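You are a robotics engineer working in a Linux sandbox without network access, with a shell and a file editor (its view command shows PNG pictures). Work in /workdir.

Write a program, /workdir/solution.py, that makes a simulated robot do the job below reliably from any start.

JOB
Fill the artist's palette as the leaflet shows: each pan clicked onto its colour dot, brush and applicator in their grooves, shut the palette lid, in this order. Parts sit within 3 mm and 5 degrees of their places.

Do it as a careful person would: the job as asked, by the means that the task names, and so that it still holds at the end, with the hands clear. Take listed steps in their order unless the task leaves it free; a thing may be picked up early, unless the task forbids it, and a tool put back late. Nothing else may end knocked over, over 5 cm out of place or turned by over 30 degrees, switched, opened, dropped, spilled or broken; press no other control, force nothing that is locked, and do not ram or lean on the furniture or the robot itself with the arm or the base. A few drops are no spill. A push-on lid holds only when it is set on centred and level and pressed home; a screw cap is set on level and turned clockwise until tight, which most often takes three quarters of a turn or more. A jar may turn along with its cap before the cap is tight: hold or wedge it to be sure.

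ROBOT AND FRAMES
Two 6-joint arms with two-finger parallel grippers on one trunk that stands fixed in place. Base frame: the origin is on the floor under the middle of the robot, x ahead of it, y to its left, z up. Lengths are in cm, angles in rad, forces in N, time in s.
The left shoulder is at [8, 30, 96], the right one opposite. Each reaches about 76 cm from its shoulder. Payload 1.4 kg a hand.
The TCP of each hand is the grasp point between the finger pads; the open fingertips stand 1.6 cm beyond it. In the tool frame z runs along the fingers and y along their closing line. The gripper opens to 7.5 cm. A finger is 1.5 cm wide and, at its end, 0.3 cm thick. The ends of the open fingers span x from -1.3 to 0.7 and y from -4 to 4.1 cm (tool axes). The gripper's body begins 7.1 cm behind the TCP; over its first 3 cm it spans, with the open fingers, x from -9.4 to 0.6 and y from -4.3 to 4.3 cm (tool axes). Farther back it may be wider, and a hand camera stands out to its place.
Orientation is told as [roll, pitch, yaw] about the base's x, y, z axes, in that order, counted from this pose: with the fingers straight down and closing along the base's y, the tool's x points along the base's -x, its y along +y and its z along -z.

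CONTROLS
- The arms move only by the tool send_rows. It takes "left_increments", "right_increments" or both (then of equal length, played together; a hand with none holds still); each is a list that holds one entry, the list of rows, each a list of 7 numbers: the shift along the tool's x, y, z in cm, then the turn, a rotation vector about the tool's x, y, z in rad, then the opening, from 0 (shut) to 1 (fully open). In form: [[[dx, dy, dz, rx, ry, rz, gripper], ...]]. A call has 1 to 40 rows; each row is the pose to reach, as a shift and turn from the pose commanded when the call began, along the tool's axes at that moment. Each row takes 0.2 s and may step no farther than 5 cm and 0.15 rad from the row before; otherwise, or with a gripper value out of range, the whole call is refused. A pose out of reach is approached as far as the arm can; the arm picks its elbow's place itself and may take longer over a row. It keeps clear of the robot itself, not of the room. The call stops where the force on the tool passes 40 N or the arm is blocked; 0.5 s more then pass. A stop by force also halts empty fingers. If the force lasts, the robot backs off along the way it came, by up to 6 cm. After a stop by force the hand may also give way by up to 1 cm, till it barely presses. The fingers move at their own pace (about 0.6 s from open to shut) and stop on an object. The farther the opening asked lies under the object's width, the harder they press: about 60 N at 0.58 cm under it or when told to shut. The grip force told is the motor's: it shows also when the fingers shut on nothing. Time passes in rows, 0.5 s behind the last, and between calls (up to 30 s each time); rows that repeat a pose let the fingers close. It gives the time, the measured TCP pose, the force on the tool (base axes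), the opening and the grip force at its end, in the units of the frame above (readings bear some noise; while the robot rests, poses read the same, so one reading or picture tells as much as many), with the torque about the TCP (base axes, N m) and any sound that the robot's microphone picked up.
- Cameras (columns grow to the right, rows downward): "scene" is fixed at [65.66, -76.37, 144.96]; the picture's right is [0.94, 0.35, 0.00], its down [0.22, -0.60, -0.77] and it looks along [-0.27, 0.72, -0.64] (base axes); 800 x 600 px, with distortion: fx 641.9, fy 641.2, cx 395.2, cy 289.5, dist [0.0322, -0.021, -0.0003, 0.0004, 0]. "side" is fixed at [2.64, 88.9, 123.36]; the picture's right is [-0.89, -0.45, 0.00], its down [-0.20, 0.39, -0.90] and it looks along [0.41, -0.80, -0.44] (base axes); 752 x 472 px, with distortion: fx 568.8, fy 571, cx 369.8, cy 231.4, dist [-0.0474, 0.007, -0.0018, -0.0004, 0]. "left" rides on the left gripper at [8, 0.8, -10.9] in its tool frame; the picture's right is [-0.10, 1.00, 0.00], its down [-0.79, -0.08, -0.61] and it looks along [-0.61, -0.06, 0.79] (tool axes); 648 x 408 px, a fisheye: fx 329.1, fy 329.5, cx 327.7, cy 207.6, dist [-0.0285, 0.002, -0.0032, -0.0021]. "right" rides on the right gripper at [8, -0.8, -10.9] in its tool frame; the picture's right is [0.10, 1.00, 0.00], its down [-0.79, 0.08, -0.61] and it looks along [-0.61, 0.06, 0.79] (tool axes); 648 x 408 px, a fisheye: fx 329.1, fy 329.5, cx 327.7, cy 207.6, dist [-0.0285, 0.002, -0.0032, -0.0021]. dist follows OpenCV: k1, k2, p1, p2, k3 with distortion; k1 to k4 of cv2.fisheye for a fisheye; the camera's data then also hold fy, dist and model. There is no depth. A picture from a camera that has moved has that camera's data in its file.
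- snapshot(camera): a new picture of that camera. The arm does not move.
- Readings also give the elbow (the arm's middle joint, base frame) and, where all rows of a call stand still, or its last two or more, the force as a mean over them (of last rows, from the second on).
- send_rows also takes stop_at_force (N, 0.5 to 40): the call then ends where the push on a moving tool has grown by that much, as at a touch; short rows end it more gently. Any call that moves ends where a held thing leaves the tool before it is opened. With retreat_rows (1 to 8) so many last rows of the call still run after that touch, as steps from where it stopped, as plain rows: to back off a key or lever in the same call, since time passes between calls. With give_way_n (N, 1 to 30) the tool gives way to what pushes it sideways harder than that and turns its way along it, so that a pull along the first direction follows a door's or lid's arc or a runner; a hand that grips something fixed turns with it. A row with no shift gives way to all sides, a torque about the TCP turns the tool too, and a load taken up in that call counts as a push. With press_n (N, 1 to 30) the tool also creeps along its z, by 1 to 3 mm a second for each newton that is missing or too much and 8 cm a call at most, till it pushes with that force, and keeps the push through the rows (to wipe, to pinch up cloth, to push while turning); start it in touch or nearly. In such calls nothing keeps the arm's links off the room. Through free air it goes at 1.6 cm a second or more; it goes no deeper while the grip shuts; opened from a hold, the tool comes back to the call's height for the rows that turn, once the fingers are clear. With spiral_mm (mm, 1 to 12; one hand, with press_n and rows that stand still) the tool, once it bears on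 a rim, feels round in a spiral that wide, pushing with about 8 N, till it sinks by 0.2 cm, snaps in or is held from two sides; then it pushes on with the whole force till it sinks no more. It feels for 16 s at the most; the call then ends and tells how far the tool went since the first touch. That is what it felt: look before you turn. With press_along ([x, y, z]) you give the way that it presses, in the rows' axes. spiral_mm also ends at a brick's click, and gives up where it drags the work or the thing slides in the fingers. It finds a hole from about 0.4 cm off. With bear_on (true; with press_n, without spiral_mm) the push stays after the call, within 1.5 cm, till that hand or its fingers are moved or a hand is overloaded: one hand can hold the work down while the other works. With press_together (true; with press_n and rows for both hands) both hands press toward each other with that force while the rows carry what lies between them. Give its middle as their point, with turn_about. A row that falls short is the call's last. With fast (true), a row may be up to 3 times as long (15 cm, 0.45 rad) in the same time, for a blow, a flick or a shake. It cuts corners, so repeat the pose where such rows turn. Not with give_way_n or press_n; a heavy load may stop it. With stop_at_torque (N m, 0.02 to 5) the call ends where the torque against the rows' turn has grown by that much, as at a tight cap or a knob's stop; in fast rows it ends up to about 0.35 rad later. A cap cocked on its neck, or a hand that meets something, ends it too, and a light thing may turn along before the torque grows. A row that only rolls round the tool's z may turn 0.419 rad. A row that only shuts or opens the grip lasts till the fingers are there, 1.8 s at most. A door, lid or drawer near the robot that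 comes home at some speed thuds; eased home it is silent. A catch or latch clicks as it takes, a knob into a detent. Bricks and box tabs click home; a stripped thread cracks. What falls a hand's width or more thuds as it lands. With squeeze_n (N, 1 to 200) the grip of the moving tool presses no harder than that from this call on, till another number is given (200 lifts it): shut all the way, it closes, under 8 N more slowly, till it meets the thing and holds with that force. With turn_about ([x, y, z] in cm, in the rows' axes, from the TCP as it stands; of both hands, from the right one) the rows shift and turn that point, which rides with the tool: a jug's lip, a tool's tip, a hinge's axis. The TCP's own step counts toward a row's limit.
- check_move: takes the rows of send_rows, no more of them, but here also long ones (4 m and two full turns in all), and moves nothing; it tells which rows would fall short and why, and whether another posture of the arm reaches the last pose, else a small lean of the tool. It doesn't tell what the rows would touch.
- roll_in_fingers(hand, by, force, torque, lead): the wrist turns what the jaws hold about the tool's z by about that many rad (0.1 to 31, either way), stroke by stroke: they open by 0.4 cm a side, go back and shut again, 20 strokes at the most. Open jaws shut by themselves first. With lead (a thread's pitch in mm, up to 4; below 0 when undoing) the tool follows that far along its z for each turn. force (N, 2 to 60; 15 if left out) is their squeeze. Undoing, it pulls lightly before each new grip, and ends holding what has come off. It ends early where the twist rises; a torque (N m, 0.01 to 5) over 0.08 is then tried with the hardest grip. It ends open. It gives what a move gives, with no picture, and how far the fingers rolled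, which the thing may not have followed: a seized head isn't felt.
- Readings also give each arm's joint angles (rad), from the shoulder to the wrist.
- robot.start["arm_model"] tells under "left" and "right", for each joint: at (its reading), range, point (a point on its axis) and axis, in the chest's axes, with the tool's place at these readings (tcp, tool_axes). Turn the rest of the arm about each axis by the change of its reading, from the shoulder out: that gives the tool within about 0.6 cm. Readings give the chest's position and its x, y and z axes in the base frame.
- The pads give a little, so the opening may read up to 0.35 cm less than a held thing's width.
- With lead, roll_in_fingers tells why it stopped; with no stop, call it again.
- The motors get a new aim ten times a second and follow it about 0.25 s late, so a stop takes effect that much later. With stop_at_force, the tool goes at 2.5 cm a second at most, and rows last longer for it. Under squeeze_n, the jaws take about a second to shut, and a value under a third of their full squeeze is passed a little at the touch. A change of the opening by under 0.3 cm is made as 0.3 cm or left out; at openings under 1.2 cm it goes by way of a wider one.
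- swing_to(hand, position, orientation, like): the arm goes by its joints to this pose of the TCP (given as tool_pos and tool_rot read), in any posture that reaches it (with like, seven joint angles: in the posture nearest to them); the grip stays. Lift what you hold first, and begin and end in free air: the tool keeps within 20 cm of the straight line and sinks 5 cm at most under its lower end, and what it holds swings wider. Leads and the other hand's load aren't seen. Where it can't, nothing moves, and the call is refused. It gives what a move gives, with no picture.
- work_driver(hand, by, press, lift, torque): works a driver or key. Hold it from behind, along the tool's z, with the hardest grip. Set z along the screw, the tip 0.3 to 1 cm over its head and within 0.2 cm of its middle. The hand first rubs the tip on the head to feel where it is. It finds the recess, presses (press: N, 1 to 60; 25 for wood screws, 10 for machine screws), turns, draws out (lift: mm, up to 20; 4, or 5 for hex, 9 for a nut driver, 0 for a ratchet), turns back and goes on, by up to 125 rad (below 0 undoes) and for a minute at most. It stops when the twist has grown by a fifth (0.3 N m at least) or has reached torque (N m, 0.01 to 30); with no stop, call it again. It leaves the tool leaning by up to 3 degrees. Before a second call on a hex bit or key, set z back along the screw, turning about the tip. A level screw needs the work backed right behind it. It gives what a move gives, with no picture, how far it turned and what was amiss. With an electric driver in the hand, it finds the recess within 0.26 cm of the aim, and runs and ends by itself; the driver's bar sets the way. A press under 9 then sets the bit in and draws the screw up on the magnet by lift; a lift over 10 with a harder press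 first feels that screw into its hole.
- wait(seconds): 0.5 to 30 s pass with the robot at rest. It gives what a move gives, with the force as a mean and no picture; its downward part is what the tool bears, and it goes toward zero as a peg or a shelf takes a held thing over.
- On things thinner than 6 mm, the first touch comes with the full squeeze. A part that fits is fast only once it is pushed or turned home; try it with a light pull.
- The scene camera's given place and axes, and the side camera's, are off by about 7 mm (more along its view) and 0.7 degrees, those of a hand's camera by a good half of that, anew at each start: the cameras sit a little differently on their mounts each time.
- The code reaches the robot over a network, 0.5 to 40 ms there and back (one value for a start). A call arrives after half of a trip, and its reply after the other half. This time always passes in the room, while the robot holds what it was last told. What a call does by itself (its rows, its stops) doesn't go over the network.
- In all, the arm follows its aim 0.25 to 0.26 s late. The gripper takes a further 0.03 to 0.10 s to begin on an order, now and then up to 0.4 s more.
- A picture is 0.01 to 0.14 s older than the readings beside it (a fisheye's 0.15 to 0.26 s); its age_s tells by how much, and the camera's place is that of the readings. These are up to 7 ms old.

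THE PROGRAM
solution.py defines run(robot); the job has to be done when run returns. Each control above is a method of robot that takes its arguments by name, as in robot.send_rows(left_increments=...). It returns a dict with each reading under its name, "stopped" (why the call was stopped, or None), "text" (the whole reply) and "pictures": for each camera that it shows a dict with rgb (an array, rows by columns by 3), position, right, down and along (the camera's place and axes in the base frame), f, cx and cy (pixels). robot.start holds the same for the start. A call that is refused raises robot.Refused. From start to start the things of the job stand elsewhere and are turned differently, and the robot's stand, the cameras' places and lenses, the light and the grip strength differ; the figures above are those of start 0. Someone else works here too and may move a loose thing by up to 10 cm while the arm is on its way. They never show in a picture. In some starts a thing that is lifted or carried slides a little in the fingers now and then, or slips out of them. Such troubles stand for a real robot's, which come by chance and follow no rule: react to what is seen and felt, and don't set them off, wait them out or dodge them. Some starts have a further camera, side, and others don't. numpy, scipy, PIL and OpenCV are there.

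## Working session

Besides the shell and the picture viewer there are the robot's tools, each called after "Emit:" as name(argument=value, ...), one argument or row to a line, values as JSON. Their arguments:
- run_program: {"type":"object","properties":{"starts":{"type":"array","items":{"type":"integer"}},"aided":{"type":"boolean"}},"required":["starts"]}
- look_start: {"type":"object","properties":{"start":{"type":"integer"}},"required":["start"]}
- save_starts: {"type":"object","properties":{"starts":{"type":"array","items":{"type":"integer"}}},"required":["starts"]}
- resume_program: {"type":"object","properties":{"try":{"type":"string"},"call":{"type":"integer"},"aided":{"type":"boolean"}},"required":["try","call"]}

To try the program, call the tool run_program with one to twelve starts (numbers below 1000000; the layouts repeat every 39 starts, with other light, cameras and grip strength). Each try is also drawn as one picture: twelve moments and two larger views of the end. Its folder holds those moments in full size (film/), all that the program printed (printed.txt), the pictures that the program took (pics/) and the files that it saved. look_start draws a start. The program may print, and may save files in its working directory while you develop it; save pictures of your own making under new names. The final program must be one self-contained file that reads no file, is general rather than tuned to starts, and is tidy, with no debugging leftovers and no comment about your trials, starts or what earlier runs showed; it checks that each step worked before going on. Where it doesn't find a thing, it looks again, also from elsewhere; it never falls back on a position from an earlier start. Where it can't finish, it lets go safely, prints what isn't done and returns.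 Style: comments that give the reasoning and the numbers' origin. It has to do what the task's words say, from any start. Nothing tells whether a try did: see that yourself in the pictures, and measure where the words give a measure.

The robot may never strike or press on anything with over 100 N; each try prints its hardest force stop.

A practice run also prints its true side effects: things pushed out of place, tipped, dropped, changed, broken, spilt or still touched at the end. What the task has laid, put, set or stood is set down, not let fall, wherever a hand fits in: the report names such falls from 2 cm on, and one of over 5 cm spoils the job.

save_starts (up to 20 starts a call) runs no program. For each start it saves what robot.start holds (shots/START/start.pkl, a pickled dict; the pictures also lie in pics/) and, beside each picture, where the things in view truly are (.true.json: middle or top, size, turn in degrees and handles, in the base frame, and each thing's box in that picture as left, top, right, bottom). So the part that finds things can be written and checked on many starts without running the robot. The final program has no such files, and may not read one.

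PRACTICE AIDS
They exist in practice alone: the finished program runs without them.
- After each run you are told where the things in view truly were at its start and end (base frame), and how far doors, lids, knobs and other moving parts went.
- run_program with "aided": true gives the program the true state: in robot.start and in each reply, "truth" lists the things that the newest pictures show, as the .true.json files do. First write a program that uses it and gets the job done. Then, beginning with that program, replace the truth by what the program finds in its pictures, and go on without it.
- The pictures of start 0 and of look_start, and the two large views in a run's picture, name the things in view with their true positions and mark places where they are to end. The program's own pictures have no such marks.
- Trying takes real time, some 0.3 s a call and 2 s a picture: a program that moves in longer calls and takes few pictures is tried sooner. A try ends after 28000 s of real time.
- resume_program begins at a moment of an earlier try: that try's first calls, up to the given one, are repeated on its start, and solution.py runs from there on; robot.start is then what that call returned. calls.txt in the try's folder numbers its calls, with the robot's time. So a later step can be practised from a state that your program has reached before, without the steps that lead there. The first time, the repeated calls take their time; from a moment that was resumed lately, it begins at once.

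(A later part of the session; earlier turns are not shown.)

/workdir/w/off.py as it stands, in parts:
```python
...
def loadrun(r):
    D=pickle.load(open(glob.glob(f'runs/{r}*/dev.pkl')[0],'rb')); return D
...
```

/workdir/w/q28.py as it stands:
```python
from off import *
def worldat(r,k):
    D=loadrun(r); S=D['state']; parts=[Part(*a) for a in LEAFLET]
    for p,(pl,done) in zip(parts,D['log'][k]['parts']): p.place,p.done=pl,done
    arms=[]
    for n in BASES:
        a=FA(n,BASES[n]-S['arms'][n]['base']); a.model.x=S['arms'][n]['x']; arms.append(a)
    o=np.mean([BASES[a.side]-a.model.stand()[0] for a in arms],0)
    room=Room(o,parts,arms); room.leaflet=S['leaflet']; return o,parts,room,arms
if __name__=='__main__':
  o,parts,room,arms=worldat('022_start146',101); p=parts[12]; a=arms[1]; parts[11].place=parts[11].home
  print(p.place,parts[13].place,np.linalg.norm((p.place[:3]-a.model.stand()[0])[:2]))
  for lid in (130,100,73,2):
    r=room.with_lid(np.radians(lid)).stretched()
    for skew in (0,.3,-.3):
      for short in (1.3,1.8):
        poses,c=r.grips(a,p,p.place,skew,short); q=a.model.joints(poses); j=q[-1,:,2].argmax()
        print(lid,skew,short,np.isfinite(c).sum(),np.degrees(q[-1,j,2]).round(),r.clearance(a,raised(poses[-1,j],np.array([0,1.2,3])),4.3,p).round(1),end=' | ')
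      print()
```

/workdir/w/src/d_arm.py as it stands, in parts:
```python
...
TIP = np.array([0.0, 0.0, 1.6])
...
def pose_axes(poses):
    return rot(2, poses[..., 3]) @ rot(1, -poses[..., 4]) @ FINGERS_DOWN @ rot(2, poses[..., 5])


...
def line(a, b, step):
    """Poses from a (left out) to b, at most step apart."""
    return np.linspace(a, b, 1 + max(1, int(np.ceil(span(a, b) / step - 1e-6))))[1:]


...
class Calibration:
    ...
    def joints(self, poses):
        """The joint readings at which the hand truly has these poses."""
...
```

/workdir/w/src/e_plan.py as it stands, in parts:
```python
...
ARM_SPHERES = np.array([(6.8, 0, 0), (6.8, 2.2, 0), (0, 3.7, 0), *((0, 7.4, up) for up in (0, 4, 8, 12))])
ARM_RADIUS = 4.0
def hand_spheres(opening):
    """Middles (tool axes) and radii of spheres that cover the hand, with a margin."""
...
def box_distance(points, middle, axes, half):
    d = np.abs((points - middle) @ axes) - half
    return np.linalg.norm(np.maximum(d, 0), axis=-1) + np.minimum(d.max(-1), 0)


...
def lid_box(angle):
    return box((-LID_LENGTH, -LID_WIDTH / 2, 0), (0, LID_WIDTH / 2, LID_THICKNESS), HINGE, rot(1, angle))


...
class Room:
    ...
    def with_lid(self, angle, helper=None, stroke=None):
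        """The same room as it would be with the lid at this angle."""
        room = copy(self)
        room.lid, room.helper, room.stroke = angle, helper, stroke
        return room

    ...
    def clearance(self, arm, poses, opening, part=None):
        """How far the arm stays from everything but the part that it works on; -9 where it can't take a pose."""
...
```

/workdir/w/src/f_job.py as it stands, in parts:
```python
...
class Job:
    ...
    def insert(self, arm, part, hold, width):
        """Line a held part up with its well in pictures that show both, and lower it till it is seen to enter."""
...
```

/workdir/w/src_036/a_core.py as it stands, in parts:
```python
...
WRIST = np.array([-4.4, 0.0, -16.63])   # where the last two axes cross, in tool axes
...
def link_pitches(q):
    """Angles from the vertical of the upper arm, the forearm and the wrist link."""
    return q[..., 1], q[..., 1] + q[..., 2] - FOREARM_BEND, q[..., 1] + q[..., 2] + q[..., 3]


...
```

```bash
cd /workdir; cat w/p8_r15.txt w/p8_r10.txt w/p8_r23.txt | cut -c1-300; cat w/lg.sh; echo; grep -v '^~' runs/038_start291/dev.txt | grep -v '  cal ' | cut -c1-220 | head -90
```

```text
18 105s tilt18 LID100 relay42 LID130 relay0 LID14l [orange blusher [ 28. -26.] r rake [-3.  5.] [ 8. 57. 60.]] [orange blusher [ 25. -21.] r rake [-3.  4.] [29. 63. 69.]] [orange blusher [ 23. -18.] r rake [-2. -4.] [  43.   51. -105.]] relay45/0/0.2 LID130 relay30/0/0.3
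20 48s tilt33 relay-15 LID14l x [purple pan [ 22. -29.] r rake [-1. -6.] [ 15.  59. -54.]] [purple pan [ 21. -34.] r rake [-3. -2.] [-15.  61.  62.]] LID130 relay51 relay36 relay9/0/0.2 relay21/0/1.3 relay-3/0/0.1
29 282s tilt36 relay0 relay0 relay0 relay0 x x x x FAIL pink blusher [ 21. -26.] 72.3 relay51/-17/1.6 relay18/0/0.3
18 53s tilt18 LID100 relay39 LID130 relay0 LID100 LID73 LID14l [orange blusher [ 28. -26.] r rake [-5.  4.] [ 16.  63. -60.]] relay48/0/0.2 LID130 relay30/-0/0.3
20 18s tilt30 relay-12 LID100 [purple pan [ 22. -29.] r rake [-3.  3.] [ 12.  60. -58.]] relay51 LID130 relay36 relay21/0/1.3
29 78s tilt33 relay0 relay0 relay0 x x x x FAIL pink blusher [ 21. -26.] 71.8 relay51/-17/1.1 relay18/0/0.3
2 25s tilt30 LID85 relay51 LID130 relay18 relay42 relay0 relay18 relay0 relay-3/0/0.9 relay21/0/0.3
19 23s tilt33 relay0 relay6 relay48 relay42/0/0.2 relay30/0/1.3 relay48/17/0.2
2 35s tilt48 LID73 [beige pan [ 14. -23.] r rake [-0. -4.] [39. 58. 62.]] LID130 relay0 relay48 relay0 relay18 relay3 relay6/0/0.1 relay-3/0/0.9 relay30/0/0.3
19 30s tilt39 relay3 relay12 [yellow pan [ 18. -30.] r rake [-3.  0.] [ 36.  61. -65.]] relay51 relay3 relay33 relay15/0/0.3 relay48/-0/0.2 relay30/0/1.3 relay45/32/0.2
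24 96s tilt21 relay0 LID85 relay36 LID130 LID73 x [purple pan [ 26. -24.] r rake [ 1. -6.] [ 27.  61. -61.]] [purple pan [ 27. -29.] r rake [-5.  2.] [ 24.  65. -65.]] LID130 relay51
28 90s tilt39 relay15 relay12 relay9 LID73 relay51 LID130 relay9 relay-6/0/0.1 LID14l [orange blusher [ 18. -35.] r rake [-2.  6.] [ 0. 54. 55.]] [orange blusher [ 16. -30.] r rake [-4.  0.] [ 30.  54. -69.]] LID130 relay51/-17/0.2
6 43s tilt33 relay51 relay9 relay42 LID14r [black pan [11. -3.] l rake [1. 3.] [-38.  33.  70.]] relay42 LID130 relay36 relay9 relay-9/0/0.2
34 34s tilt24 relay3 relay39 LID73 [purple pan [ 20. -15.] l rake [-0. -4.] [-10.  32. -94.]] relay51 LID130
23 42s tilt12 relay48 relay9 relay39 LID14r [orange blusher [ 22. -22.] l rake [-2.  3.] [ -5.  55. -51.]] relay39/-0/1.1 LID130
27 72s tilt12 relay12 relay3 LID14r [purple pan [ 20. -16.] l rake [1. 6.] [-24.  48.  73.]] [purple pan [ 21. -11.] l rake [-0.  3.] [-6. 56. 70.]] x x x x FAIL purple pan [21. -9.] 67.0 LID130 relay12/0/0.2 relay33/0/0.3 relay9/0/0.2
11 73s tilt30 relay51 relay27 relay42 relay18 relay18 LID14r [blue pan [16. -6.] l rake [-1.  5.] [-11.  47.  66.]] [blue pan [16. -2.] l rake [-4.  1.] [-25.  44.  78.]] relay45 LID130 relay48/17/1.6 relay18/0/0.3 relay18/0/0.3 relay33/-32/0.3
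37 31s tilt9 relay12 LID85 relay45 LID130 relay-6/0/0.1
#!/bin/bash
# short view of a run's log
for f in runs/$1*/dev.txt; do echo "== $f"; grep -v '^~\|^  cal\|^model\|^   resid\|^parts off\|^search\|^palette score\|^origin\|^leaflet' $f | awk '/^[a-z ]*: (left|right) \[/{h=$0;next} {if(h){print h;h=""} print}' | sed 's/the commanded pose.*//' | cut -c1-${2:-170} | head -${3:-40}; done

palette score 0.80
origin [44.4  17.15 75.4 ]
model left off [-0.29  0.53 -0.78 -2.72  0.04 -2.51] base [-1.35 -4.75  0.13] lean [ 0.05 -0.87] mount [-0.01 -0.03  0.22] [ 0.31 -0.46 -0.21] sag [0.03 0.1  0.6  1.54]
   resid tip [0.02 0.03 0.04] rot [0.07 0.07 0.07] tips [ 0.25 -0.35 -0.57 -0.81]
model right off [ 0.1   0.23 -0.19  1.79  0.28  2.97] base [ 0.72 -0.29 -0.3 ] lean [ 0.25 -1.  ] mount [-0.6   0.28  0.  ] [-0.07 -0.21  0.3 ] sag [0.04 0.06 0.55 1.22]
   resid tip [0.03 0.03 0.08] rot [0.09 0.12 0.1 ] tips [ 0.78 -1.05  0.06 -0.54]
leaflet [ 0.69 13.4  -7.95]
search: missing [('green pan', True), ('blue pan', True), ('orange blusher', True)] unseen 224
search: missing [] unseen 230
parts off: 
cream pan: left [-19.  -8.] tilt 0 skew 0.00 to home t=207
STOP stopped in row 11 (left hand): the held thing left the tool; the commanded pose is now the F [-0.1, -0.5, -0.8]
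SETBACK cream pan: the left arm did not get there: stopped in row 11 (left hand): the held thing left the tool; the commanded pose is now the measured one 
search: missing [('cream pan', False)] unseen 71
search: missing [] unseen 37
parts off: 
cream pan: left [ 4. -0.] tilt 9 skew 0.00 to [-19.   -10.16] t=256
cream pan: left [-19. -10.] tilt -6 skew 0.00 to home t=281
  bearing at -0.07 [vs truth [-0.04 -0.09 -0.02] tilt 1]
  held at [-0.2   0.09  0.5  -0.  ] share 0.83 inhand [-0.03 -0.   -0.    0.  ] model [0.   0.   0.09] [vs truth [-0.05 -0.06  0.05] tilt 1]
lid 130 to 97: right [ 18.05 -20.52  12.06   1.54   1.5    0.35]
  clasp 105.2 score 0.34
beige pan: right [ 21. -25.] tilt 36 skew 0.00 to [-19.    -9.76] t=406
lid 105 to 130: right [ 12.02 -20.39  15.33   1.41   1.62   0.35]
  clasp 130.0 score 0.24
beige pan: left [-19. -10.] tilt 0 skew 0.00 to home t=389
orange pan: left [-1. 10.] tilt 3 skew 0.00 to home t=527
brown pan: right [ -8. -49.] tilt -21 skew 0.00 to home t=457
pink pan: right [-10. -54.] tilt 0 skew 0.00 to [-19. -10.] t=644
pink pan: left [-19. -10.] tilt 0 skew 0.00 to home t=573
red pan: left [-13.  21.] tilt 0 skew 0.00 to home t=740
purple pan: right [ 14. -43.] tilt -12 skew 0.00 to home t=687
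  push 23 heard snap
black pan: left [-4. 14.] tilt 0 skew 0.00 to home t=781
yellow pan: left [-20. -20.] tilt 0 skew 0.00 to home t=888
green pan: left [-9. 34.] tilt 0 skew 0.00 to home t=946
teal pan: left [-18. -31.] tilt 0 skew 0.00 to home t=1014
blue pan: left [-3. 32.] tilt 0 skew 0.00 to home t=1053
pink blusher: right [-12. -39.] tilt 12 skew -0.00 to home t=845
orange blusher: right [ 28. -26.] tilt 51 skew 0.00 to [  6.13 -39.87] t=1210
orange blusher: right [  6. -40.] tilt 3 skew 0.00 to home t=1250
brown blusher: right [  9. -31.] tilt 3 skew -0.00 to home t=1288
brush: left [-13.  10.] tilt 0 skew 0.00 to home t=1122
  released after 4: err [0.02 0.18 0.   0.02] share 0.54 [vs truth [-0.02  0.03 -0.3 ] a-0.0 tilt 1]
  stick proud 0.01 [vs truth [-0.04 -0.15 -0.3 ] a-1.0 tilt 1]
applicator: left [ 8. 12.] tilt 3 skew -0.00 to home t=1412
  bearing at -0.22 [vs truth [-0.   -0.1  -0.25] a-0.9 tilt 1]
  stick proud 0.03 [vs truth [-0.14 -0.15 -0.12] a-1.0 tilt 1]
inspect brush [0.   0.14 0.   0.  ] 45.8
inspect applicator [0.   0.14 0.   0.  ] 42.7
lid 130 to 70: right [ 17.59 -19.81  11.51   1.53   1.58   0.16]
  clasp 76.5 score 0.41
lid 76 to 10: right [  4.03 -20.38  15.35   0.49   1.02  -0.96]
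HEARD thud t=1509.1
  clasp 0.5 score 0.23
END t=1517 real=1364 done 17 pictures 129
```

```bash
cd /workdir && grep -n '' runs/038_start291/dev.txt | sed -n '/cream pan: left \[-19/,/lid 130 to 97/p' | cut -c1-200 | head -80; ls runs/038_start291/pics | head -5; cat w/mont.py | head -40
```

```text
74:cream pan: left [-19.  -8.] tilt 0 skew 0.00 to home t=207
75:~  settle err [ 0.17 -0.12  0.21  0.25] lag [ 0.03  0.32  0.14 -0.28  0.07  0.14]
76:~  picture 21 t=216 real=339
77:~  spot moved [ 0.08 -0.13 -0.    0.  ] [vs truth [ 0.01 -0.18  0.05] tilt 0]
78:~  settle err [-0.   -0.03  0.02  0.14] lag [ 0.09  0.42  0.08 -0.18  0.13  0.34]
79:~  gripped gap 2.5 miss [-0.03  0.   -0.07]
80:~  settle err [-0.01 -0.11 -0.05 -0.01] lag [ 0.28  0.03  0.65 -0.59  0.28  0.52]
81:~  picture 22 t=229 real=351
82:~  palette share 0.90 0.90
83:~  held at [ 0.04 -0.25  0.75 -0.  ] share 0.60 inhand [ 0.11 -0.   -0.03  0.  ] model [-0.01 -0.05  0.03] [vs truth [-0.01 -0.1   0.  ] tilt 0]
84:~  settle err [0.   0.12 0.01 0.03] lag [ 0.06  0.38  0.07 -0.11  0.08  0.33]
85:STOP stopped in row 11 (left hand): the held thing left the tool; the commanded pose is now the F [-0.1, -0.5, -0.8]
86:SETBACK cream pan: the left arm did not get there: stopped in row 11 (left hand): the held thing left the tool; the commanded pose is now the measured one 
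87:search: missing [('cream pan', False)] unseen 71
88:~  settle err [ 0.01 -0.02  0.01 -0.06] lag [ 0.07  0.17  0.37 -0.36  0.03  0.29]
89:~  picture 23 t=256 real=379
90:search: missing [] unseen 37
91:~parts: cream pan [ 4.2 -0.1]; beige pan [ 21.1 -25.2]; orange pan [-0.7  9.7]; brown pan [ -7.8 -48.6]; pink pan [ -9.7 -53.6]; red pan [-13.3  20.9]; purple pan [ 14.1 -42.9]; black pan [-4.2 14.
92:parts off: 
93:cream pan: left [ 4. -0.] tilt 9 skew 0.00 to [-19.   -10.16] t=256
94:~  settle err [-0.03  0.03 -0.03 -0.29] lag [ 0.14  0.19  0.24 -0.28  0.22  0.04]
95:~  picture 24 t=263 real=389
96:~  spot moved [-0.01  0.14 -0.    0.  ] [vs truth [-0.06 -0.01  0.05] tilt 0]
97:~  settle err [-0.01  0.01  0.16  0.03] lag [ 0.14  0.58 -0.09 -0.12  0.24  0.07]
98:~  gripped gap 2.46 miss [-0.04  0.   -0.05]
99:~  settle err [ 0.05 -0.03 -0.08 -0.17] lag [-0.06  0.36  0.01  0.01 -0.07 -0.27]
100:cream pan: left [-19. -10.] tilt -6 skew 0.00 to home t=281
101:~  settle err [-0.08 -0.05  0.1   0.15] lag [ 0.21  0.48  0.07 -0.22  0.16  0.17]
102:~  picture 25 t=286 real=409
103:~  spot moved [-0.15  0.26  0.    0.  ] [vs truth [ 0.   -0.09  0.05] tilt 0]
104:~  settle err [0.04 0.06 0.04 0.18] lag [ 0.09  0.34  0.36 -0.61  0.21  0.23]
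105:~  gripped gap 2.46 miss [-0.16  0.   -0.18]
106:~  settle err [-0.   -0.02 -0.07 -0.16] lag [ 0.13  0.44  0.04 -0.25  0.21  0.12]
107:~  picture 26 t=299 real=420
108:~  palette share 0.86 0.86
109:~  held at [ 0.06 -0.09  0.72 -0.  ] share 0.83 inhand [ 0.05  0.   -0.04  0.  ] model [ 0.05 -0.03  0.03] [vs truth [ 0.01 -0.04 -0.03] tilt 0]
110:~  settle err [ 0.04 -0.04  0.02 -0.1 ] lag [ 0.16  0.32  0.32 -0.41  0.21  0.05]
111:~  settle err [-0.    0.05 -0.04  0.07] lag [ 0.1   0.31  0.27 -0.34  0.19  0.06]
112:~  settle err [-0.14 -0.07 -0.04 -0.07] lag [ 0.27  0.22  0.27 -0.53  0.27  0.17]
113:~  settle err [ 0.03  0.04 -0.12  0.2 ] lag [ 0.13 -0.08  0.6  -0.65  0.07  0.21]
114:~  settle err [ 0.05  0.02  0.14 -0.16] lag [ 0.14  0.57 -0.25  0.09  0.2   0.07]
115:~  picture 27 t=315 real=435
116:~  palette share 0.86 0.87
117:~  held at [ 0.01 -0.02  0.92 -0.  ] share 0.80 inhand [ 0.01  0.   -0.01  0.  ] model [ 0.01 -0.06  0.02] [vs truth [-0.04 -0.07 -0.03] tilt 1]
118:~  picture 28 t=318 real=440
119:~  palette share 0.86 0.86
120:  bearing at -0.07 [vs truth [-0.04 -0.09 -0.02] tilt 1]
121:  held at [-0.2   0.09  0.5  -0.  ] share 0.83 inhand [-0.03 -0.   -0.    0.  ] model [0.   0.   0.09] [vs truth [-0.05 -0.06  0.05] tilt 1]
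122:~  settle err [ 0.03 -0.05 -0.01 -0.04] lag [ 0.16  0.34  0.18 -0.21  0.13  0.04]
123:~  settle err [ 0.06 -0.03 -0.04 -0.04] lag [ 0.18 -0.08  0.87 -0.64  0.15  0.02]
124:~  settle err [-0.08 -0.04 -0.02  0.04] lag [ 0.29  0.24  0.21 -0.12  0.24  0.18]
125:~  settle err [-0.08  0.08 -0.05  0.08] lag [ 0.19  0.27  0.05 -0.12  0.15  0.15]
126:~  settle err [ 0.07 -0.02  0.02 -0.05] lag [ 0.18  0.1   0.43 -0.34  0.14  0.08]
127:~  picture 29 t=335 real=457
128:~  palette share 0.91 0.91
129:~  held at [ 0.09 -0.09  0.71 -0.  ] share 0.83 inhand [ 0.02  0.   -0.04  0.  ] model [ 0.02 -0.06  0.02] [vs truth [-0.06 -0.04 -0.04] tilt 0]
130:~  settle err [ 0.01  0.03  0.16 -0.01] lag [ 0.16  0.36  0.34 -0.41  0.2   0.06]
131:~  settle err [-0.07 -0.05 -0.12 -0.09] lag [ 0.29  0.05  0.57 -0.6   0.29  0.1 ]
132:~  settle err [-0.04  0.03  0.18  0.19] lag [ 0.22  0.75 -0.26 -0.09  0.18  0.22]
133:~  settle err [ 0.07 -0.01 -0.14  0.14] lag [ 0.1   0.21  0.49 -0.47 -0.08  0.22]
134:~  settle err [-0.14  0.05 -0.03 -0.15] lag [ 0.19  0.32  0.12 -0.41  0.14  0.17]
135:~  picture 30 t=351 real=470
136:~  palette share 0.86 0.83
137:~  held at [-0.11  0.03  0.75 -0.  ] share 0.80 inhand [ 0.01 -0.   -0.02  0.  ] model [ 0.04 -0.07  0.01] [vs truth [-0.06 -0.12 -0.  ] tilt 0]
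138:~  settle err [ 0.09 -0.02  0.01 -0.04] lag [ 0.16  0.27  0.28 -0.36  0.11  0.11]
139:~  settle err [-0.11  0.05 -0.08 -0.1 ] lag [ 0.18  0.15  0.25 -0.49  0.15  0.02]
140:~  settle err [ 0.11 -0.02  0.13  0.1 ] lag [ 0.2   0.45  0.02 -0.13  0.28  0.15]
141:~  settle err [-0.05  0.04 -0.04  0.07] lag [ 0.14  0.19  0.4  -0.55  0.22  0.16]
142:~  settle err [ 0.02 -0.03 -0.04  0.02] lag [ 0.08  0.3   0.18 -0.24  0.02  0.11]
143:~  picture 31 t=367 real=481
144:~  palette share 0.87 0.85
145:~  held at [ 0.05 -0.01  0.76 -0.  ] share 0.83 inhand [ 0.01 -0.   -0.02  0.  ] model [ 0.06 -0.05  0.03] [vs truth [-0.   -0.06 -0.09] tilt 0]
146:~  picture 32 t=370 real=486
147:~  palette share 0.85 0.85
148:~  bearing at -0.40 [vs truth [-0.02 -0.05 -0.05] tilt 0]
149:~  held at [ 0.03 -0.    0.11 -0.  ] share 0.83 inhand [ 0.   -0.    0.01 -0.  ] model [0.02 0.04 0.06] [vs truth [-0.02 -0.05 -0.04] tilt 0]
150:~  picture 33 t=373 real=491
151:~  palette share 0.88 0.86
152:~  released after 8: err [ 0.02  0.   -0.    0.  ] share 0.73 [vs truth [-0.03 -0.05 -0.05] tilt 0]
153:~  settle err [ 0.08 -0.1   0.14  0.01] lag [ 0.24  0.26  0.58 -0.49  0.2   0.28]
000_left.json
000_left.png
000_right.json
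000_right.png
000_scene.json
import cv2, numpy as np, sys
def mont(files,cols,scale=1.0,out='w/m.png',labels=None):
    ims=[]
    for i,f in enumerate(files):
        im=cv2.imread(f) if isinstance(f,str) else f
        if im is None: im=np.zeros((100,100,3),np.uint8)
        if scale!=1: im=cv2.resize(im,None,fx=scale,fy=scale,interpolation=cv2.INTER_AREA if scale<1 else cv2.INTER_CUBIC)
        im=im.copy()
        if labels: cv2.putText(im,str(labels[i]),(3,16),0,0.55,(0,255,255),1,cv2.LINE_AA)
        ims.append(im)
    h=max(i.shape[0] for i in ims); w=max(i.shape[1] for i in ims)
    rows=(len(ims)+cols-1)//cols
    M=np.zeros((rows*h,cols*w,3),np.uint8)
    for k,im in enumerate(ims):
        r,c=divmod(k,cols); M[r*h:r*h+im.shape[0],c*w:c*w+im.shape[1]]=im
    cv2.imwrite(out,M)
def plot(series,xl,yl,title='',w=420,h=300):
    im=np.full((h,w,3),255,np.uint8); f=lambda x,y:(int((x-xl[0])/(xl[1]-xl[0])*w),int(h-(y-yl[0])/(yl[1]-yl[0])*h))
    cv2.line(im,f(xl[0],0),f(xl[1],0),(180,180,180)); cv2.line(im,f(0,yl[0]),f(0,yl[1]),(180,180,180))
    C=[(0,0,220),(0,160,0),(220,0,0),(0,160,220),(200,0,200),(160,160,0),(0,0,0)]
    for k,(x,y) in enumerate(series):
        for a,b in zip(x,y):
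            if np.isfinite(a+b): cv2.circle(im,f(a,np.clip(b,*yl)),2,C[k%7],-1)
    cv2.putText(im,f'{title} x{xl} y{yl}',(3,14),0,.45,(0,0,0),1,cv2.LINE_AA); cv2.rectangle(im,(0,0),(w-1,h-1),(0,0,0)); return im
```

```bash
cd /workdir && python - <<'EOF'
import sys; sys.path.insert(0,'w')
from off import *
D=loadrun('038_start291'); last=None
for k,L in enumerate(D['log']):
    t=L['truth'].get('cream eye shadow pan'); 
    row=[L['truth'].get(n) for n in ('cream eye shadow pan','pink eye shadow pan','yellow eye shadow pan')]
    s=' '.join(f"{np.array(r[0])} t{r[2]}" for r in row if r and r[0][2]>75.2 and r[0][2]<75.9)
    if s!=last: print(k,L['side'],round(L['t']),s)
    last=s
EOF
grep -n 'HEARD\|STOP\|push\|picture\|^[a-z]' runs/038_start291/dev.txt | sed -n '30,120p' | cut -c1-100 | tr '\n' ';' | sed 's/real=[0-9]*//g'
```

```text
0 left 14 
23 left 256 [47.5 19.8 75.6] t0
25 left 286 
32 left 370 [47.5 19.8 75.6] t0
34 right 406 [47.5 19.8 75.5] t0
57 left 727 [47.5 19.8 75.5] t0 [43.3 19.8 75.6] t0
59 left 746 [47.5 19.8 75.5] t0 [43.3 19.8 75.5] t0
68 left 850 [47.5 19.8 75.5] t0 [43.3 19.9 75.5] t0
71 left 875 [47.6 19.8 75.5] t0 [43.4 19.9 75.5] t0
76 left 933 [47.6 19.8 75.5] t0 [43.4 19.9 75.5] t0 [39.1 19.9 75.6] t0
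78 left 952 [47.6 19.8 75.5] t0 [43.4 19.9 75.5] t0 [39.2 19.9 75.5] t0
83 left 1005 [47.6 19.9 75.5] t0 [43.4 19.9 75.5] t0 [39.2 19.9 75.5] t0
103 right 1228 [47.4 19.9 75.5] t1 [43.2 19.8 75.6] t1 [39.  19.8 75.7] t1
107 right 1279 [47.4 19.8 75.5] t1 [43.2 19.8 75.6] t1 [39.  19.8 75.7] t1
111 right 1323 
112 right 1326 [47.4 19.8 75.5] t1 [43.2 19.8 75.6] t1 [39.  19.8 75.7] t1
120 left 1420 [47.4 19.9 75.5] t1 [43.2 19.8 75.6] t1 [39.  19.8 75.7] t1
123 left 1447 
124 left 1450 [47.4 19.9 75.5] t1 [43.2 19.8 75.6] t1 [39.  19.8 75.7] t1
125 left 1456 
126 left 1466 [47.4 19.9 75.5] t1 [43.2 19.8 75.6] t1 [39.  19.8 75.7] t1
74:cream pan: left [-19.  -8.] tilt 0 skew 0.00 to home t=207;76:~  picture 21 t=216 ;81:~  picture 22 t=229 ;85:STOP stopped in row 11 (left hand): the held thing left the tool; the commanded pose is now the F;87:search: missing [('cream pan', False)] unseen 71;89:~  picture 23 t=256 ;90:search: missing [] unseen 37;92:parts off: ;93:cream pan: left [ 4. -0.] tilt 9 skew 0.00 to [-19.   -10.16] t=256;95:~  picture 24 t=263 ;100:cream pan: left [-19. -10.] tilt -6 skew 0.00 to home t=281;102:~  picture 25 t=286 ;107:~  picture 26 t=299 ;115:~  picture 27 t=315 ;118:~  picture 28 t=318 ;127:~  picture 29 t=335 ;135:~  picture 30 t=351 ;143:~  picture 31 t=367 ;146:~  picture 32 t=370 ;150:~  picture 33 t=373 ;154:~HEARD snap t=379.8;155:~  push 16 heard snap;156:lid 130 to 97: right [ 18.05 -20.52  12.06   1.54   1.5    0.35];157:~  picture 34 t=406 ;160:beige pan: right [ 21. -25.] tilt 36 skew 0.00 to [-19.    -9.76] t=406;162:~  picture 35 t=414 ;167:lid 105 to 130: right [ 12.02 -20.39  15.33   1.41   1.62   0.35];168:~  picture 36 t=449 ;171:beige pan: left [-19. -10.] tilt 0 skew 0.00 to home t=389;173:~  picture 37 t=466 ;178:~  picture 38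 t=479 ;186:~  picture 39 t=495 ;194:~  picture 40 t=511 ;197:~  picture 41 t=514 ;201:~  picture 42 t=517 ;205:~HEARD snap t=523.9;206:~  push 16 heard snap;207:orange pan: left [-1. 10.] tilt 3 skew 0.00 to home t=527;209:~  picture 43 t=533 ;215:~  picture 44 t=550 ;218:~  picture 45 t=554 ;222:~  picture 46 t=557 ;226:~HEARD snap t=563.8;227:~  push 16 heard snap;228:brown pan: right [ -8. -49.] tilt -21 skew 0.00 to home t=457;230:~  picture 47 t=579 ;235:~  picture 48 t=597 ;243:~  picture 49 t=612 ;251:~  picture 50 t=628 ;254:~  picture 51 t=632 ;258:~  picture 52 t=635 ;262:~HEARD snap t=641.4;263:~  push 16 heard snap;264:pink pan: right [-10. -54.] tilt 0 skew 0.00 to [-19. -10.] t=644;266:~  picture 53 t=655 ;272:pink pan: left [-19. -10.] tilt 0 skew 0.00 to home t=573;274:~  picture 54 t=695 ;279:~  picture 55 t=708 ;287:~  picture 56 t=724 ;290:~  picture 57 t=727 ;294:~  picture 58 t=731 ;298:~HEARD snap t=737.3;299:~  push 16 heard snap;300:red pan: left [-13.  21.] tilt 0 skew 0.00 to home t=740;302:~  picture 59 t=746 ;307:~  picture 60 t=760 ;310:~  picture 61 t=763 ;314:~  picture 62 t=767 ;318:~HEARD snap t=773.4;319:~  push 16 heard snap;320:purple pan: right [ 14. -43.] tilt -12 skew 0.00 to home t=687;322:~  picture 63 t=788 ;327:~  picture 64 t=802 ;335:~  picture 65 t=818 ;338:~  picture 66 t=821 ;342:~  picture 67 t=825 ;346:~  push 16 heard ;347:~HEARD snap t=835.7;348:  push 23 heard snap;349:black pan: left [-4. 14.] tilt 0 skew 0.00 to home t=781;351:~  picture 68 t=850 ;357:~  picture 69 t=868 ;361:~  picture 70 t=872 ;364:~  picture 71 t=875 ;368:~  picture 72 t=878 ;372:~HEARD snap t=884.9;373:~  push 16 heard snap;374:yellow pan: left [-20. -20.] tilt 0 skew 0.00 to home t=888;376:~  picture 73 t=893 ;383:~  picture 74 t=914 ;391:~  picture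 75 t=930 ;
```

```bash
cd /workdir && grep -n '' runs/038_start291/dev.txt | sed -n '/^[0-9]*:pink blusher/,/^[0-9]*:brown blusher/p' | cut -c1-170 | grep -v 'settle err\|palette share'; python - <<'EOF'
import sys; sys.path.insert(0,'w')
from q28 import *
r='038_start291'; D=loadrun(r)
for m in D['moves']:
    if 100<=m['k']<=104:
        o,parts,room,arms=worldat(r,min(m['k'],len(D['log'])-1)); a=[x for x in arms if x.side==m['side']][0]; a.load=m['load']; room.lid=m['lid']; room.stretching=True
        room.parts=[]; P=np.concatenate([line(x,y,0.5) for x,y in zip(m['poses'],m['poses'][1:])])
        c=room.clearance(a,P,m['opening']); 
        room2=room.with_lid(0.0); c2=room2.clearance(a,P,m['opening']); i=(c-c2).argmin()
        print(m['k'],m['side'],round(m['t']),len(m['poses']),'min',c.min().round(2),P[c.argmin()],'lid',np.degrees(m['lid']).round(),c[i].round(2),c2[i].round(2),np.degrees(a.model.joints(P[c.argmin()])).round())
EOF
```

```text
501:pink blusher: right [-12. -39.] tilt 12 skew -0.00 to home t=845
503:~  picture 96 t=1128 real=1090
504:~  spot moved [ 0.12 -0.04  0.    0.  ] [vs truth [ 0.03 -0.05  0.05] a-0.6 tilt 0]
507:~  gripped gap 2.61 miss [-0.04 -0.    0.01]
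509:~  picture 97 t=1147 real=1104
511:~  held at [ 0.06 -0.35  0.58  0.07] share 0.76 inhand [ 0.05  0.   -0.04 -0.04] model [-0.02 -0.18 -0.  ] [vs truth [-0.09 -0.1  -0.07] a0.1 tilt 1]
517:~  picture 98 t=1163 real=1117
519:~  held at [0.05 0.17 0.8  0.16] share 0.63 inhand [-0.01  0.   -0.03  0.19] model [-0.03 -0.12 -0.02] [vs truth [-0.1  -0.08 -0.05] a0.2 tilt 1]
525:~  picture 99 t=1179 real=1129
527:~  held at [ 0.12 -0.    0.97  0.02] share 0.74 inhand [ 0.03  0.   -0.03  0.05] model [-0.04 -0.15 -0.01] [vs truth [-0.13 -0.05 -0.08] a0.0 tilt 1]
533:~  picture 100 t=1195 real=1141
535:~  held at [-0.03  0.08  0.65  0.24] share 0.63 inhand [0.   0.   0.   0.03] model [-0.06 -0.14 -0.03] [vs truth [-0.08  0.03 -0.1 ] a0.2 tilt 0]
536:~  picture 101 t=1197 real=1145
538:~  bearing at -0.51 [vs truth [-0.11 -0.07 -0.16] a-0.2 tilt 1]
539:~  held at [-0.06  0.07  0.01 -0.38] share 0.74 inhand [-0.01  0.    0.02 -0.23] model [-0.07 -0.02  0.06] [vs truth [-0.11 -0.08 -0.14] a-0.4 tilt 1]
540:~  picture 102 t=1201 real=1149
542:~  released after 5: err [-0.02  0.03 -0.   -0.01] share 0.76 [vs truth [-0.07 -0.12 -0.05] a-0.4 tilt 0]
544:~HEARD snap t=1207.5
545:~  push 16 heard snap
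546:orange blusher: right [ 28. -26.] tilt 51 skew 0.00 to [  6.13 -39.87] t=1210
548:~  picture 103 t=1228 real=1175
549:~  spot moved [-0.01  0.17  0.   -0.01] [vs truth [-0.06  0.13  0.05] a0.4 tilt 0]
552:~  gripped gap 4.68 miss [ 0.11  0.   -0.02]
554:orange blusher: right [  6. -40.] tilt 3 skew 0.00 to home t=1250
556:~  picture 104 t=1256 real=1190
557:~  spot moved [ 0.2  -0.05  0.   -0.  ] [vs truth [0.05 0.   0.05] a-0.1 tilt 0]
559:~  gripped gap 2.61 miss [ 0.03 -0.   -0.11]
561:~  picture 105 t=1272 real=1200
563:~  held at [ 0.04  0.03  0.56 -0.15] share 0.72 inhand [ 0.07 -0.   -0.04  0.2 ] model [-0.09 -0.07 -0.18] [vs truth [-0.11 -0.02 -0.29] a-0.1 tilt 1]
564:~  picture 106 t=1275 real=1203
566:~  bearing at -0.48 [vs truth [-0.1  -0.01 -0.23] a-0.6 tilt 0]
567:~  held at [-0.05  0.05 -0.01 -0.6 ] share 0.81 inhand [ 0.02  0.   -0.03 -0.04] model [-0.02 -0.05 -0.08] [vs truth [-0.1   0.   -0.26] a-0.6 tilt 0]
568:~  picture 107 t=1279 real=1207
570:~  released after 2: err [ 0.01  0.   -0.01 -0.01] share 0.85 [vs truth [-0.04 -0.05 -0.16] a-0.3 tilt 1]
572:~HEARD snap t=1285.4
573:~  push 16 heard snap
574:brown blusher: right [  9. -31.] tilt 3 skew -0.00 to home t=1288
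100 right 1179 14 min 0.42 [  4.236 -18.259   1.12    1.567   0.209  -0.   ] lid 130.0 0.42 -0.32 [ 38.  66.  46.  58. -10. -54.]
100 right 1182 14 min 0.42 [  4.236 -18.259   1.12    1.567   0.209  -0.   ] lid 130.0 0.42 -0.32 [ 38.  66.  46.  58. -10. -54.]
100 right 1185 14 min 0.42 [  4.236 -18.259   1.12    1.567   0.209  -0.   ] lid 130.0 0.42 -0.32 [ 38.  66.  46.  58. -10. -54.]
100 right 1188 14 min 0.42 [  4.236 -18.259   1.12    1.567   0.209  -0.   ] lid 130.0 0.42 -0.32 [ 38.  66.  46.  58. -10. -54.]
100 right 1191 14 min 0.42 [  4.236 -18.259   1.12    1.567   0.209  -0.   ] lid 130.0 0.42 -0.32 [ 38.  66.  46.  58. -10. -54.]
101 right 1195 5 min -0.34 [  4.236 -18.259   0.366   1.567   0.209  -0.   ] lid 130.0 -0.34 -0.5 [ 38.  67.  47.  57. -10. -54.]
102 right 1199 6 min 0.45 [  4.236 -18.259   0.629   1.567   0.209  -0.   ] lid 130.0 2.46 1.62 [ 38.  67.  47.  57. -10. -54.]
103 right 1201 14 min 1.02 [  4.2   -18.335   1.204   1.571   0.209  -0.   ] lid 130.0 1.26 0.06 [ 38.  66.  47.  58. -10. -54.]
103 right 1204 4 min 0.47 [  4.2   -18.335   0.654   1.571   0.209  -0.   ] lid 130.0 0.47 -0.63 [ 38.  66.  47.  57. -10. -54.]
103 right 1209 4 min 0.86 [  4.2   -18.335   1.045   1.571   0.209  -0.   ] lid 130.0 2.03 0.83 [ 38.  66.  47.  58. -10. -54.]
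103 right 1210 33 min 1.15 [ 23.037 -26.883   2.671   0.58    0.899  -0.   ] lid 130.0 1.4 4.31 [ 19.  59.  72.  -4. -12. -12.]
104 right 1228 16 min 0.41 [ 27.652 -25.726  -0.411   0.548   0.89    0.   ] lid 130.0 2.16 2.36 [ 19.  77.  44.   7. -10. -11.]
104 right 1232 17 min 0.41 [ 27.652 -25.726  -0.411   0.548   0.89    0.   ] lid 130.0 0.81 0.81 [ 19.  77.  44.   7. -10. -11.]
104 right 1238 6 min 0.33 [ 27.652 -25.726  -0.08    0.548   0.89    0.   ] lid 130.0 1.93 3.31 [ 19.  76.  44.   7. -10. -11.]
104 right 1239 29 min 0.38 [  6.213 -39.787  -0.035   0.785   0.89    0.   ] lid 130.0 1.72 3.3 [  3.  35. 129. -28. -31. -32.]
104 right 1246 4 min -0.17 [  6.213 -39.787  -0.585   0.785   0.89    0.   ] lid 130.0 0.19 0.19 [  3.  36. 129. -30. -31. -32.]
104 right 1248 7 min 0.53 [  6.213 -39.787  -0.286   0.785   0.89    0.   ] lid 130.0 0.53 0.53 [  3.  36. 129. -29. -31. -32.]
104 right 1250 27 min 3.19 [  6.037 -40.037   1.9    -0.785   0.052   0.   ] lid 130.0 3.93 3.93 [ 9. 50. 77. 50.  2. 52.]
```

```bash
cd /workdir && cat > w/q52.py <<'EOF'
from q28 import *
def spheres(arm,poses,opening):
    q=arm.model.joints(poses)+arm.model.x[:6]
    middles, radii = hand_spheres(opening)
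    middles = np.concatenate([middles, [WRIST]]) - TIP
    points = poses[:, None, :3] + middles @ pose_axes(poses).transpose(0, 2, 1)
    _, forearm, link = link_pitches(q)
    pitches, heading = np.stack([link - np.pi / 2, link + np.pi, forearm + np.pi], 1), q[:, :1]
    ways = np.stack([np.sin(pitches) * np.cos(heading), np.sin(pitches) * np.sin(heading), np.cos(pitches)], -1)
    points = np.concatenate([points[:, :-1], points[:, -1:] + ARM_SPHERES @ ways], 1)
    return points,np.r_[radii,[ARM_RADIUS]*len(ARM_SPHERES)],[str((m+TIP).round(1)) for m in middles[:-1]]+['arm'+str(s) for s in ARM_SPHERES]
def show_move(r,k,t,every=1):
    D=loadrun(r)
    for m in D['moves']:
        if m['k']==k and abs(m['t']-t)<1.1:
            o,parts,room,arms=worldat(r,k); a=[x for x in arms if x.side==m['side']][0]
            pts,rad,names=spheres(a,m['poses'],m['opening']); d=box_distance(pts,*lid_box(m['lid']))-rad
            for i in range(0,len(d),every):
                j=d[i].argmin(); print(i,m['poses'][i].round(2),np.degrees(a.model.joints(m['poses'][i])).round(),d[i,j].round(2),names[j],pts[i,j].round(1))
if __name__=='__main__': show_move(sys.argv[1],int(sys.argv[2]),float(sys.argv[3]))
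EOF
cd w && python q52.py 038_start291 103 1210 | cut -c1-170; grep -n ' 12[01][0-9]\.\| 122[0-9]\.' ../runs/038_start291/calls.txt | tr '\n' ';'
```

```text
0 [  4.2  -18.33   3.     1.57   0.21  -0.  ] [ 38.  65.  44.  61. -10. -54.] 1.41 [ 0.5 -3.5  1.6] [  7.7 -18.8   2.9]
1 [  4.33 -19.85   3.36   1.52   0.26  -0.  ] [ 36.  59.  56.  54. -12. -53.] 1.55 [ 0.5 -3.5  1.6] [  7.8 -20.5   3.2]
2 [  4.5  -21.66   3.79   1.45   0.33  -0.  ] [ 33.  53.  67.  47. -15. -51.] 1.74 [ 0.5 -3.5  1.6] [  7.9 -22.6   3.6]
3 [  4.66 -23.48   4.23   1.39   0.39  -0.  ] [ 30.  48.  76.  40. -17. -50.] 2.43 [-0.5 -3.5  1.6] [  8.2 -23.7   4.4]
4 [  4.71 -24.08   4.37   1.36   0.41  -0.  ] [ 29.  46.  78.  38. -18. -49.] 2.9 [-0.5 -3.5  1.6] [  8.2 -24.4   4.6]
5 [  4.71 -24.08   4.37   1.36   0.41  -0.  ] [ 29.  46.  78.  38. -18. -49.] 2.9 [-0.5 -3.5  1.6] [  8.2 -24.4   4.6]
6 [  6.18 -24.52   4.2    1.28   0.46  -0.  ] [ 27.  46.  80.  33. -19. -46.] 2.56 [-2.3 -3.5  0. ] [  9.9 -24.3   6.7]
7 [  7.65 -24.95   4.04   1.2    0.52  -0.  ] [ 25.  46.  81.  28. -20. -42.] 2.46 [-3.6 -3.5 -1.2] [ 11.5 -24.6   8.3]
8 [  9.12 -25.38   3.87   1.11   0.58  -0.  ] [ 24.  46.  83.  23. -21. -38.] 2.81 [-3.6 -3.5 -1.2] [ 12.9 -25.6   8.2]
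9 [ 10.59 -25.81   3.7    1.03   0.63  -0.  ] [ 22.  46.  85.  17. -21. -34.] 2.43 [-0.5  3.5  1.6] [  7.8 -23.7   4. ]
10 [ 11.82 -26.17   3.56   0.96   0.68  -0.  ] [ 22.  46.  87.  11. -21. -30.] 1.75 [-0.5  3.5  1.6] [  9.2 -23.8   3.9]
11 [ 13.29 -26.6    3.39   0.87   0.73  -0.  ] [ 21.  46.  89.   5. -20. -26.] 1.48 [-2.3  3.5  0. ] [ 11.  -23.9   6.1]
12 [ 14.52 -26.96   3.25   0.8    0.78  -0.  ] [ 20.  47.  90.  -1. -18. -22.] 1.48 [-3.6  3.5 -1.2] [ 12.4 -24.1   7.8]
13 [ 15.99 -27.39   3.08   0.72   0.83  -0.  ] [ 19.  48.  92.  -7. -16. -18.] 1.64 [-3.6  3.5 -1.2] [ 13.9 -24.5   7.6]
14 [ 17.46 -27.82   2.92   0.64   0.89  -0.  ] [ 19.  49.  93. -13. -14. -14.] 2.09 [-3.6  3.5 -1.2] [ 15.4 -25.    7.5]
15 [ 17.95 -27.97   2.86   0.61   0.91  -0.  ] [ 19.  49.  93. -15. -13. -13.] 2.24 [-7.6  3.5 -4. ] [ 16.2 -24.9  12.3]
16 [ 17.95 -27.97   2.86   0.61   0.91  -0.  ] [ 19.  49.  93. -15. -13. -13.] 2.24 [-7.6  3.5 -4. ] [ 16.2 -24.9  12.3]
17 [ 20.26 -27.48   2.77   0.6    0.9   -0.  ] [ 19.  53.  84. -11. -12. -13.] 1.37 [-9.6  3.5 -5. ] [ 18.9 -24.2  14.4]
18 [ 22.57 -26.98   2.69   0.58   0.9   -0.  ] [ 19.  58.  74.  -6. -12. -12.] 1.21 [-8.4  3.7 -7.7] [ 18.8 -25.   15. ]
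19 [ 24.89 -26.49   2.6    0.57   0.9   -0.  ] [ 18.  64.  63.   0. -11. -12.] 1.24 [-5.8  3.7 -7.7] [ 19.8 -25.3  12.9]
20 [ 27.2  -26.     2.52   0.56   0.89  -0.  ] [ 18.  71.  48.   8. -11. -11.] 1.76 [-5.8  3.7 -7.7] [ 22.2 -24.7  12.9]
21 [ 27.66 -25.9    2.5    0.55   0.89   0.  ] [ 18.  73.  44.  10. -11. -11.] 2.05 [-5.8  3.7 -7.7] [ 22.7 -24.6  12.9]
22 [ 27.66 -25.9    2.5    0.55   0.89   0.  ] [ 18.  73.  44.  10. -11. -11.] 2.05 [-5.8  3.7 -7.7] [ 22.7 -24.6  12.9]
23 [ 27.66 -25.9    2.5    0.55   0.89   0.  ] [ 18.  73.  44.  10. -11. -11.] 2.05 [-5.8  3.7 -7.7] [ 22.7 -24.6  12.9]
24 [ 27.66 -25.9    2.5    0.55   0.89   0.  ] [ 18.  73.  44.  10. -11. -11.] 2.05 [-5.8  3.7 -7.7] [ 22.7 -24.6  12.9]
25 [ 27.66 -25.9    2.5    0.55   0.89   0.  ] [ 18.  73.  44.  10. -11. -11.] 2.05 [-5.8  3.7 -7.7] [ 22.7 -24.6  12.9]
26 [ 27.66 -25.9    2.5    0.55   0.89   0.  ] [ 18.  73.  44.  10. -11. -11.] 2.05 [-5.8  3.7 -7.7] [ 22.7 -24.6  12.9]
27 [ 27.66 -25.9    2.5    0.55   0.89   0.  ] [ 18.  73.  44.  10. -11. -11.] 2.05 [-5.8  3.7 -7.7] [ 22.7 -24.6  12.9]
28 [ 27.66 -25.9    2.3    0.55   0.89   0.  ] [ 18.  74.  44.  10. -11. -11.] 2.07 [-5.8  3.7 -7.7] [ 22.7 -24.6  12.7]
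29 [ 27.66 -25.9    2.1    0.55   0.89   0.  ] [ 18.  74.  44.  10. -11. -11.] 2.09 [-5.8  3.7 -7.7] [ 22.7 -24.6  12.5]
30 [ 27.66 -25.9    1.9    0.55   0.89   0.  ] [ 18.  74.  44.  10. -11. -11.] 2.13 [-5.8  3.7 -7.7] [ 22.7 -24.6  12.3]
31 [ 27.66 -25.9    1.9    0.55   0.89   0.  ] [ 18.  74.  44.  10. -11. -11.] 2.13 [-5.8  3.7 -7.7] [ 22.7 -24.6  12.3]
32 [ 27.66 -25.9    1.9    0.55   0.89   0.  ] [ 18.  74.  44.  10. -11. -11.] 2.13 [-5.8  3.7 -7.7] [ 22.7 -24.6  12.3]
543:543 1200.9 s send_rows;544:544 1201.0 s snapshot;545:545 1204.2 s send_rows;546:546 1205.3 s send_rows;547:547 1207.5 s send_rows;548:548 1208.8 s send_rows;549:549 1210.0 s send_rows;550:550 1224.6 s send_rows;551:551 1228.3 s send_rows;552:552 1228.4 s snapshot;
```

```bash
cd /workdir && grep -n '' runs/038_start296/dev.txt | grep -v ':~  settle\|palette share\|  cal \|:~  held\|:~  bear\|:~  push\|:~HEARD\|:~  grip\|:~  spot\|:~  rele\|:~parts\|parts off: $' | sed -n '/green pan: /,$p' | sed 's/real=[0-9]*//; s/the commanded pose.*//' | cut -c1-150 | awk '/:~  picture/{printf "%s ", "p"$3; next} {print}' | head -80
```

```text
356:green pan: left [ 7. 12.] tilt 3 skew 0.00 to home t=781
p72 p73 p74 p75 p76 378:  bearing at -0.24 [vs truth [-0.1  -0.09  0.11] tilt 0]
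p77 386:teal pan: right [ 15. -27.] tilt -24 skew 0.00 to home t=469
p78 389:  spot: teal pan not there False
390:search: missing [('teal pan', False)] unseen 40
p79 393:search: missing [('teal pan', False)] unseen 22
p80 396:search: missing [] unseen 15
399:lid 130 to 82: right [ 17.89 -20.27  11.86   1.43   1.41   0.24]
p81 401:  clasp 87.2 score 0.74
402:~  rival -3.0 0.00
403:teal pan: left [ 15. -19.] tilt -27 skew 0.00 to [-19.19  -9.81] t=832
p82 411:SETBACK teal pan: the left arm has no free way 
p83 413:  clasp 87.5 score 0.79
414:~  rival -3.0 0.00
415:search: missing [('teal pan', False)] unseen 69
p84 418:search: missing [] unseen 34
421:teal pan: left [ 15. -19.] tilt -21 skew 0.00 to [-19.2  -9.8] t=945
422:SETBACK teal pan: the left arm has no free way 
p85 424:  clasp 87.5 score 0.73
425:~  rival -3.0 0.00
426:teal pan: left [ 15. -19.] tilt -27 skew 0.00 to [-19.07  -9.74] t=980
p86 432:SETBACK teal pan: the left arm has no free way 
p87 434:  clasp 87.2 score 0.76
435:~  rival -3.0 0.00
436:search: missing [('teal pan', False)] unseen 69
p88 439:search: missing [] unseen 34
442:teal pan: left [ 15. -19.] tilt -24 skew 0.00 to [-19.14  -9.76] t=1034
p89 448:SETBACK teal pan: the left arm has no free way 
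p90 450:  clasp 87.5 score 0.72
451:~  rival -3.0 0.00
452:search: missing [('teal pan', False)] unseen 69
p91 455:search: missing [] unseen 35
458:teal pan: left [ 14. -18.] tilt -24 skew 0.00 to [-19.27 -10.  ] t=1106
p92 464:SETBACK teal pan: the left arm has no free way 
p93 466:  clasp 87.2 score 0.77
467:~  rival -3.0 0.00
468:search: missing [('teal pan', False)] unseen 70
p94 471:search: missing [] unseen 35
474:teal pan: left [ 14. -18.] tilt -18 skew 0.00 to [-19.2  -9.8] t=1172
p95 481:SETBACK teal pan: the left arm has no free way 
p96 483:  clasp 87.2 score 0.74
484:~  rival -3.0 0.00
485:lid 87 to 130: right [  6.99 -20.3   15.95   1.55   1.61   0.25]
p97 487:  clasp 128.8 score 0.56
488:~  rival -3.0 0.00
489:blue pan: left [-18.  16.] tilt -3 skew 0.00 to home t=1243
p98 p99 p100 p101 p102 p103 p104 531:pink blusher: left [-17. -26.] tilt 0 skew 0.00 to home t=1346
p105 p106 p107 p108 p109 p110 568:lid 130 to 97: right [ 17.23 -21.05  11.08   1.66   1.54   0.37]
p111 570:  clasp 105.5 score 0.67
571:~  rival -3.0 0.00
572:orange blusher: right rakes [ 25.42 -22.83  -0.67   0.78   0.85  -0.7 ] by [-2.88  0.83] lid 105
573:search: missing [('orange blusher', False)] unseen 66
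p112 576:search: missing [] unseen 31
581:  raked, tip off [ 0.51 -0.05  0.08]
582:search: missing [('orange blusher', False)] unseen 64
p113 585:search: missing [] unseen 30
588:  part off [-2.38  1.16  0.   -0.02]
589:lid 105 to 82: left [12.09  1.21 15.72 -1.36  0.86 -3.2 ]
p114 591:  clasp 87.5 score 0.47
592:~  rival -3.0 0.00
593:orange blusher: left rakes [ 17.74 -17.3   -1.02  -0.18   0.23  -1.66] by [-0.28 -2.99] lid 87
594:search: missing [('orange blusher', False)] unseen 67
p115 597:search: missing [] unseen 31
602:  raked, tip off [ 0.07  0.25 -0.17]
603:search: missing [('orange blusher', False)] unseen 62
p116 606:search: missing [] unseen 31
609:  part off [-0.19  0.51  0.    0.16]
610:orange blusher: right [ 17. -22.] tilt 45 skew 0.00 to [-14.   -29.79] t=1502
p117 617:lid 87 to 130: right [  7.03 -20.07  15.72   1.57   1.47   0.41]
p118 619:  clasp 128.8 score 0.58
620:~  rival -3.0 0.00
621:orange blusher: left [-14. -30.] tilt 0 skew 0.00 to home t=1615
p119 p120 p121 p122 p123 p124 649:brown blusher: right [ -8. -42.] tilt 6 skew 0.00 to home t=1666
p125 p126 p127 p128 p129 677:  bearing at -0.23 
p130 684:  push 23 heard 
685:  push 30 heard 
686:STOP stopped in row 13 (right hand): the arm was blocked (hand on something outside); the comma F [0.0, -0.5, 5.5]
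687:SETBACK brown blusher: the right arm did not get there: stopped in row 13 (right hand): the arm was blocked (hand on something outside); 
688:brown blusher: left [ -4. -18.] tilt -12 skew -0.00 to [-19.2 -10. ] t=1716
p131 695:brown blusher: left [-19. -10.] tilt -9 skew 0.00 to home t=1836
```

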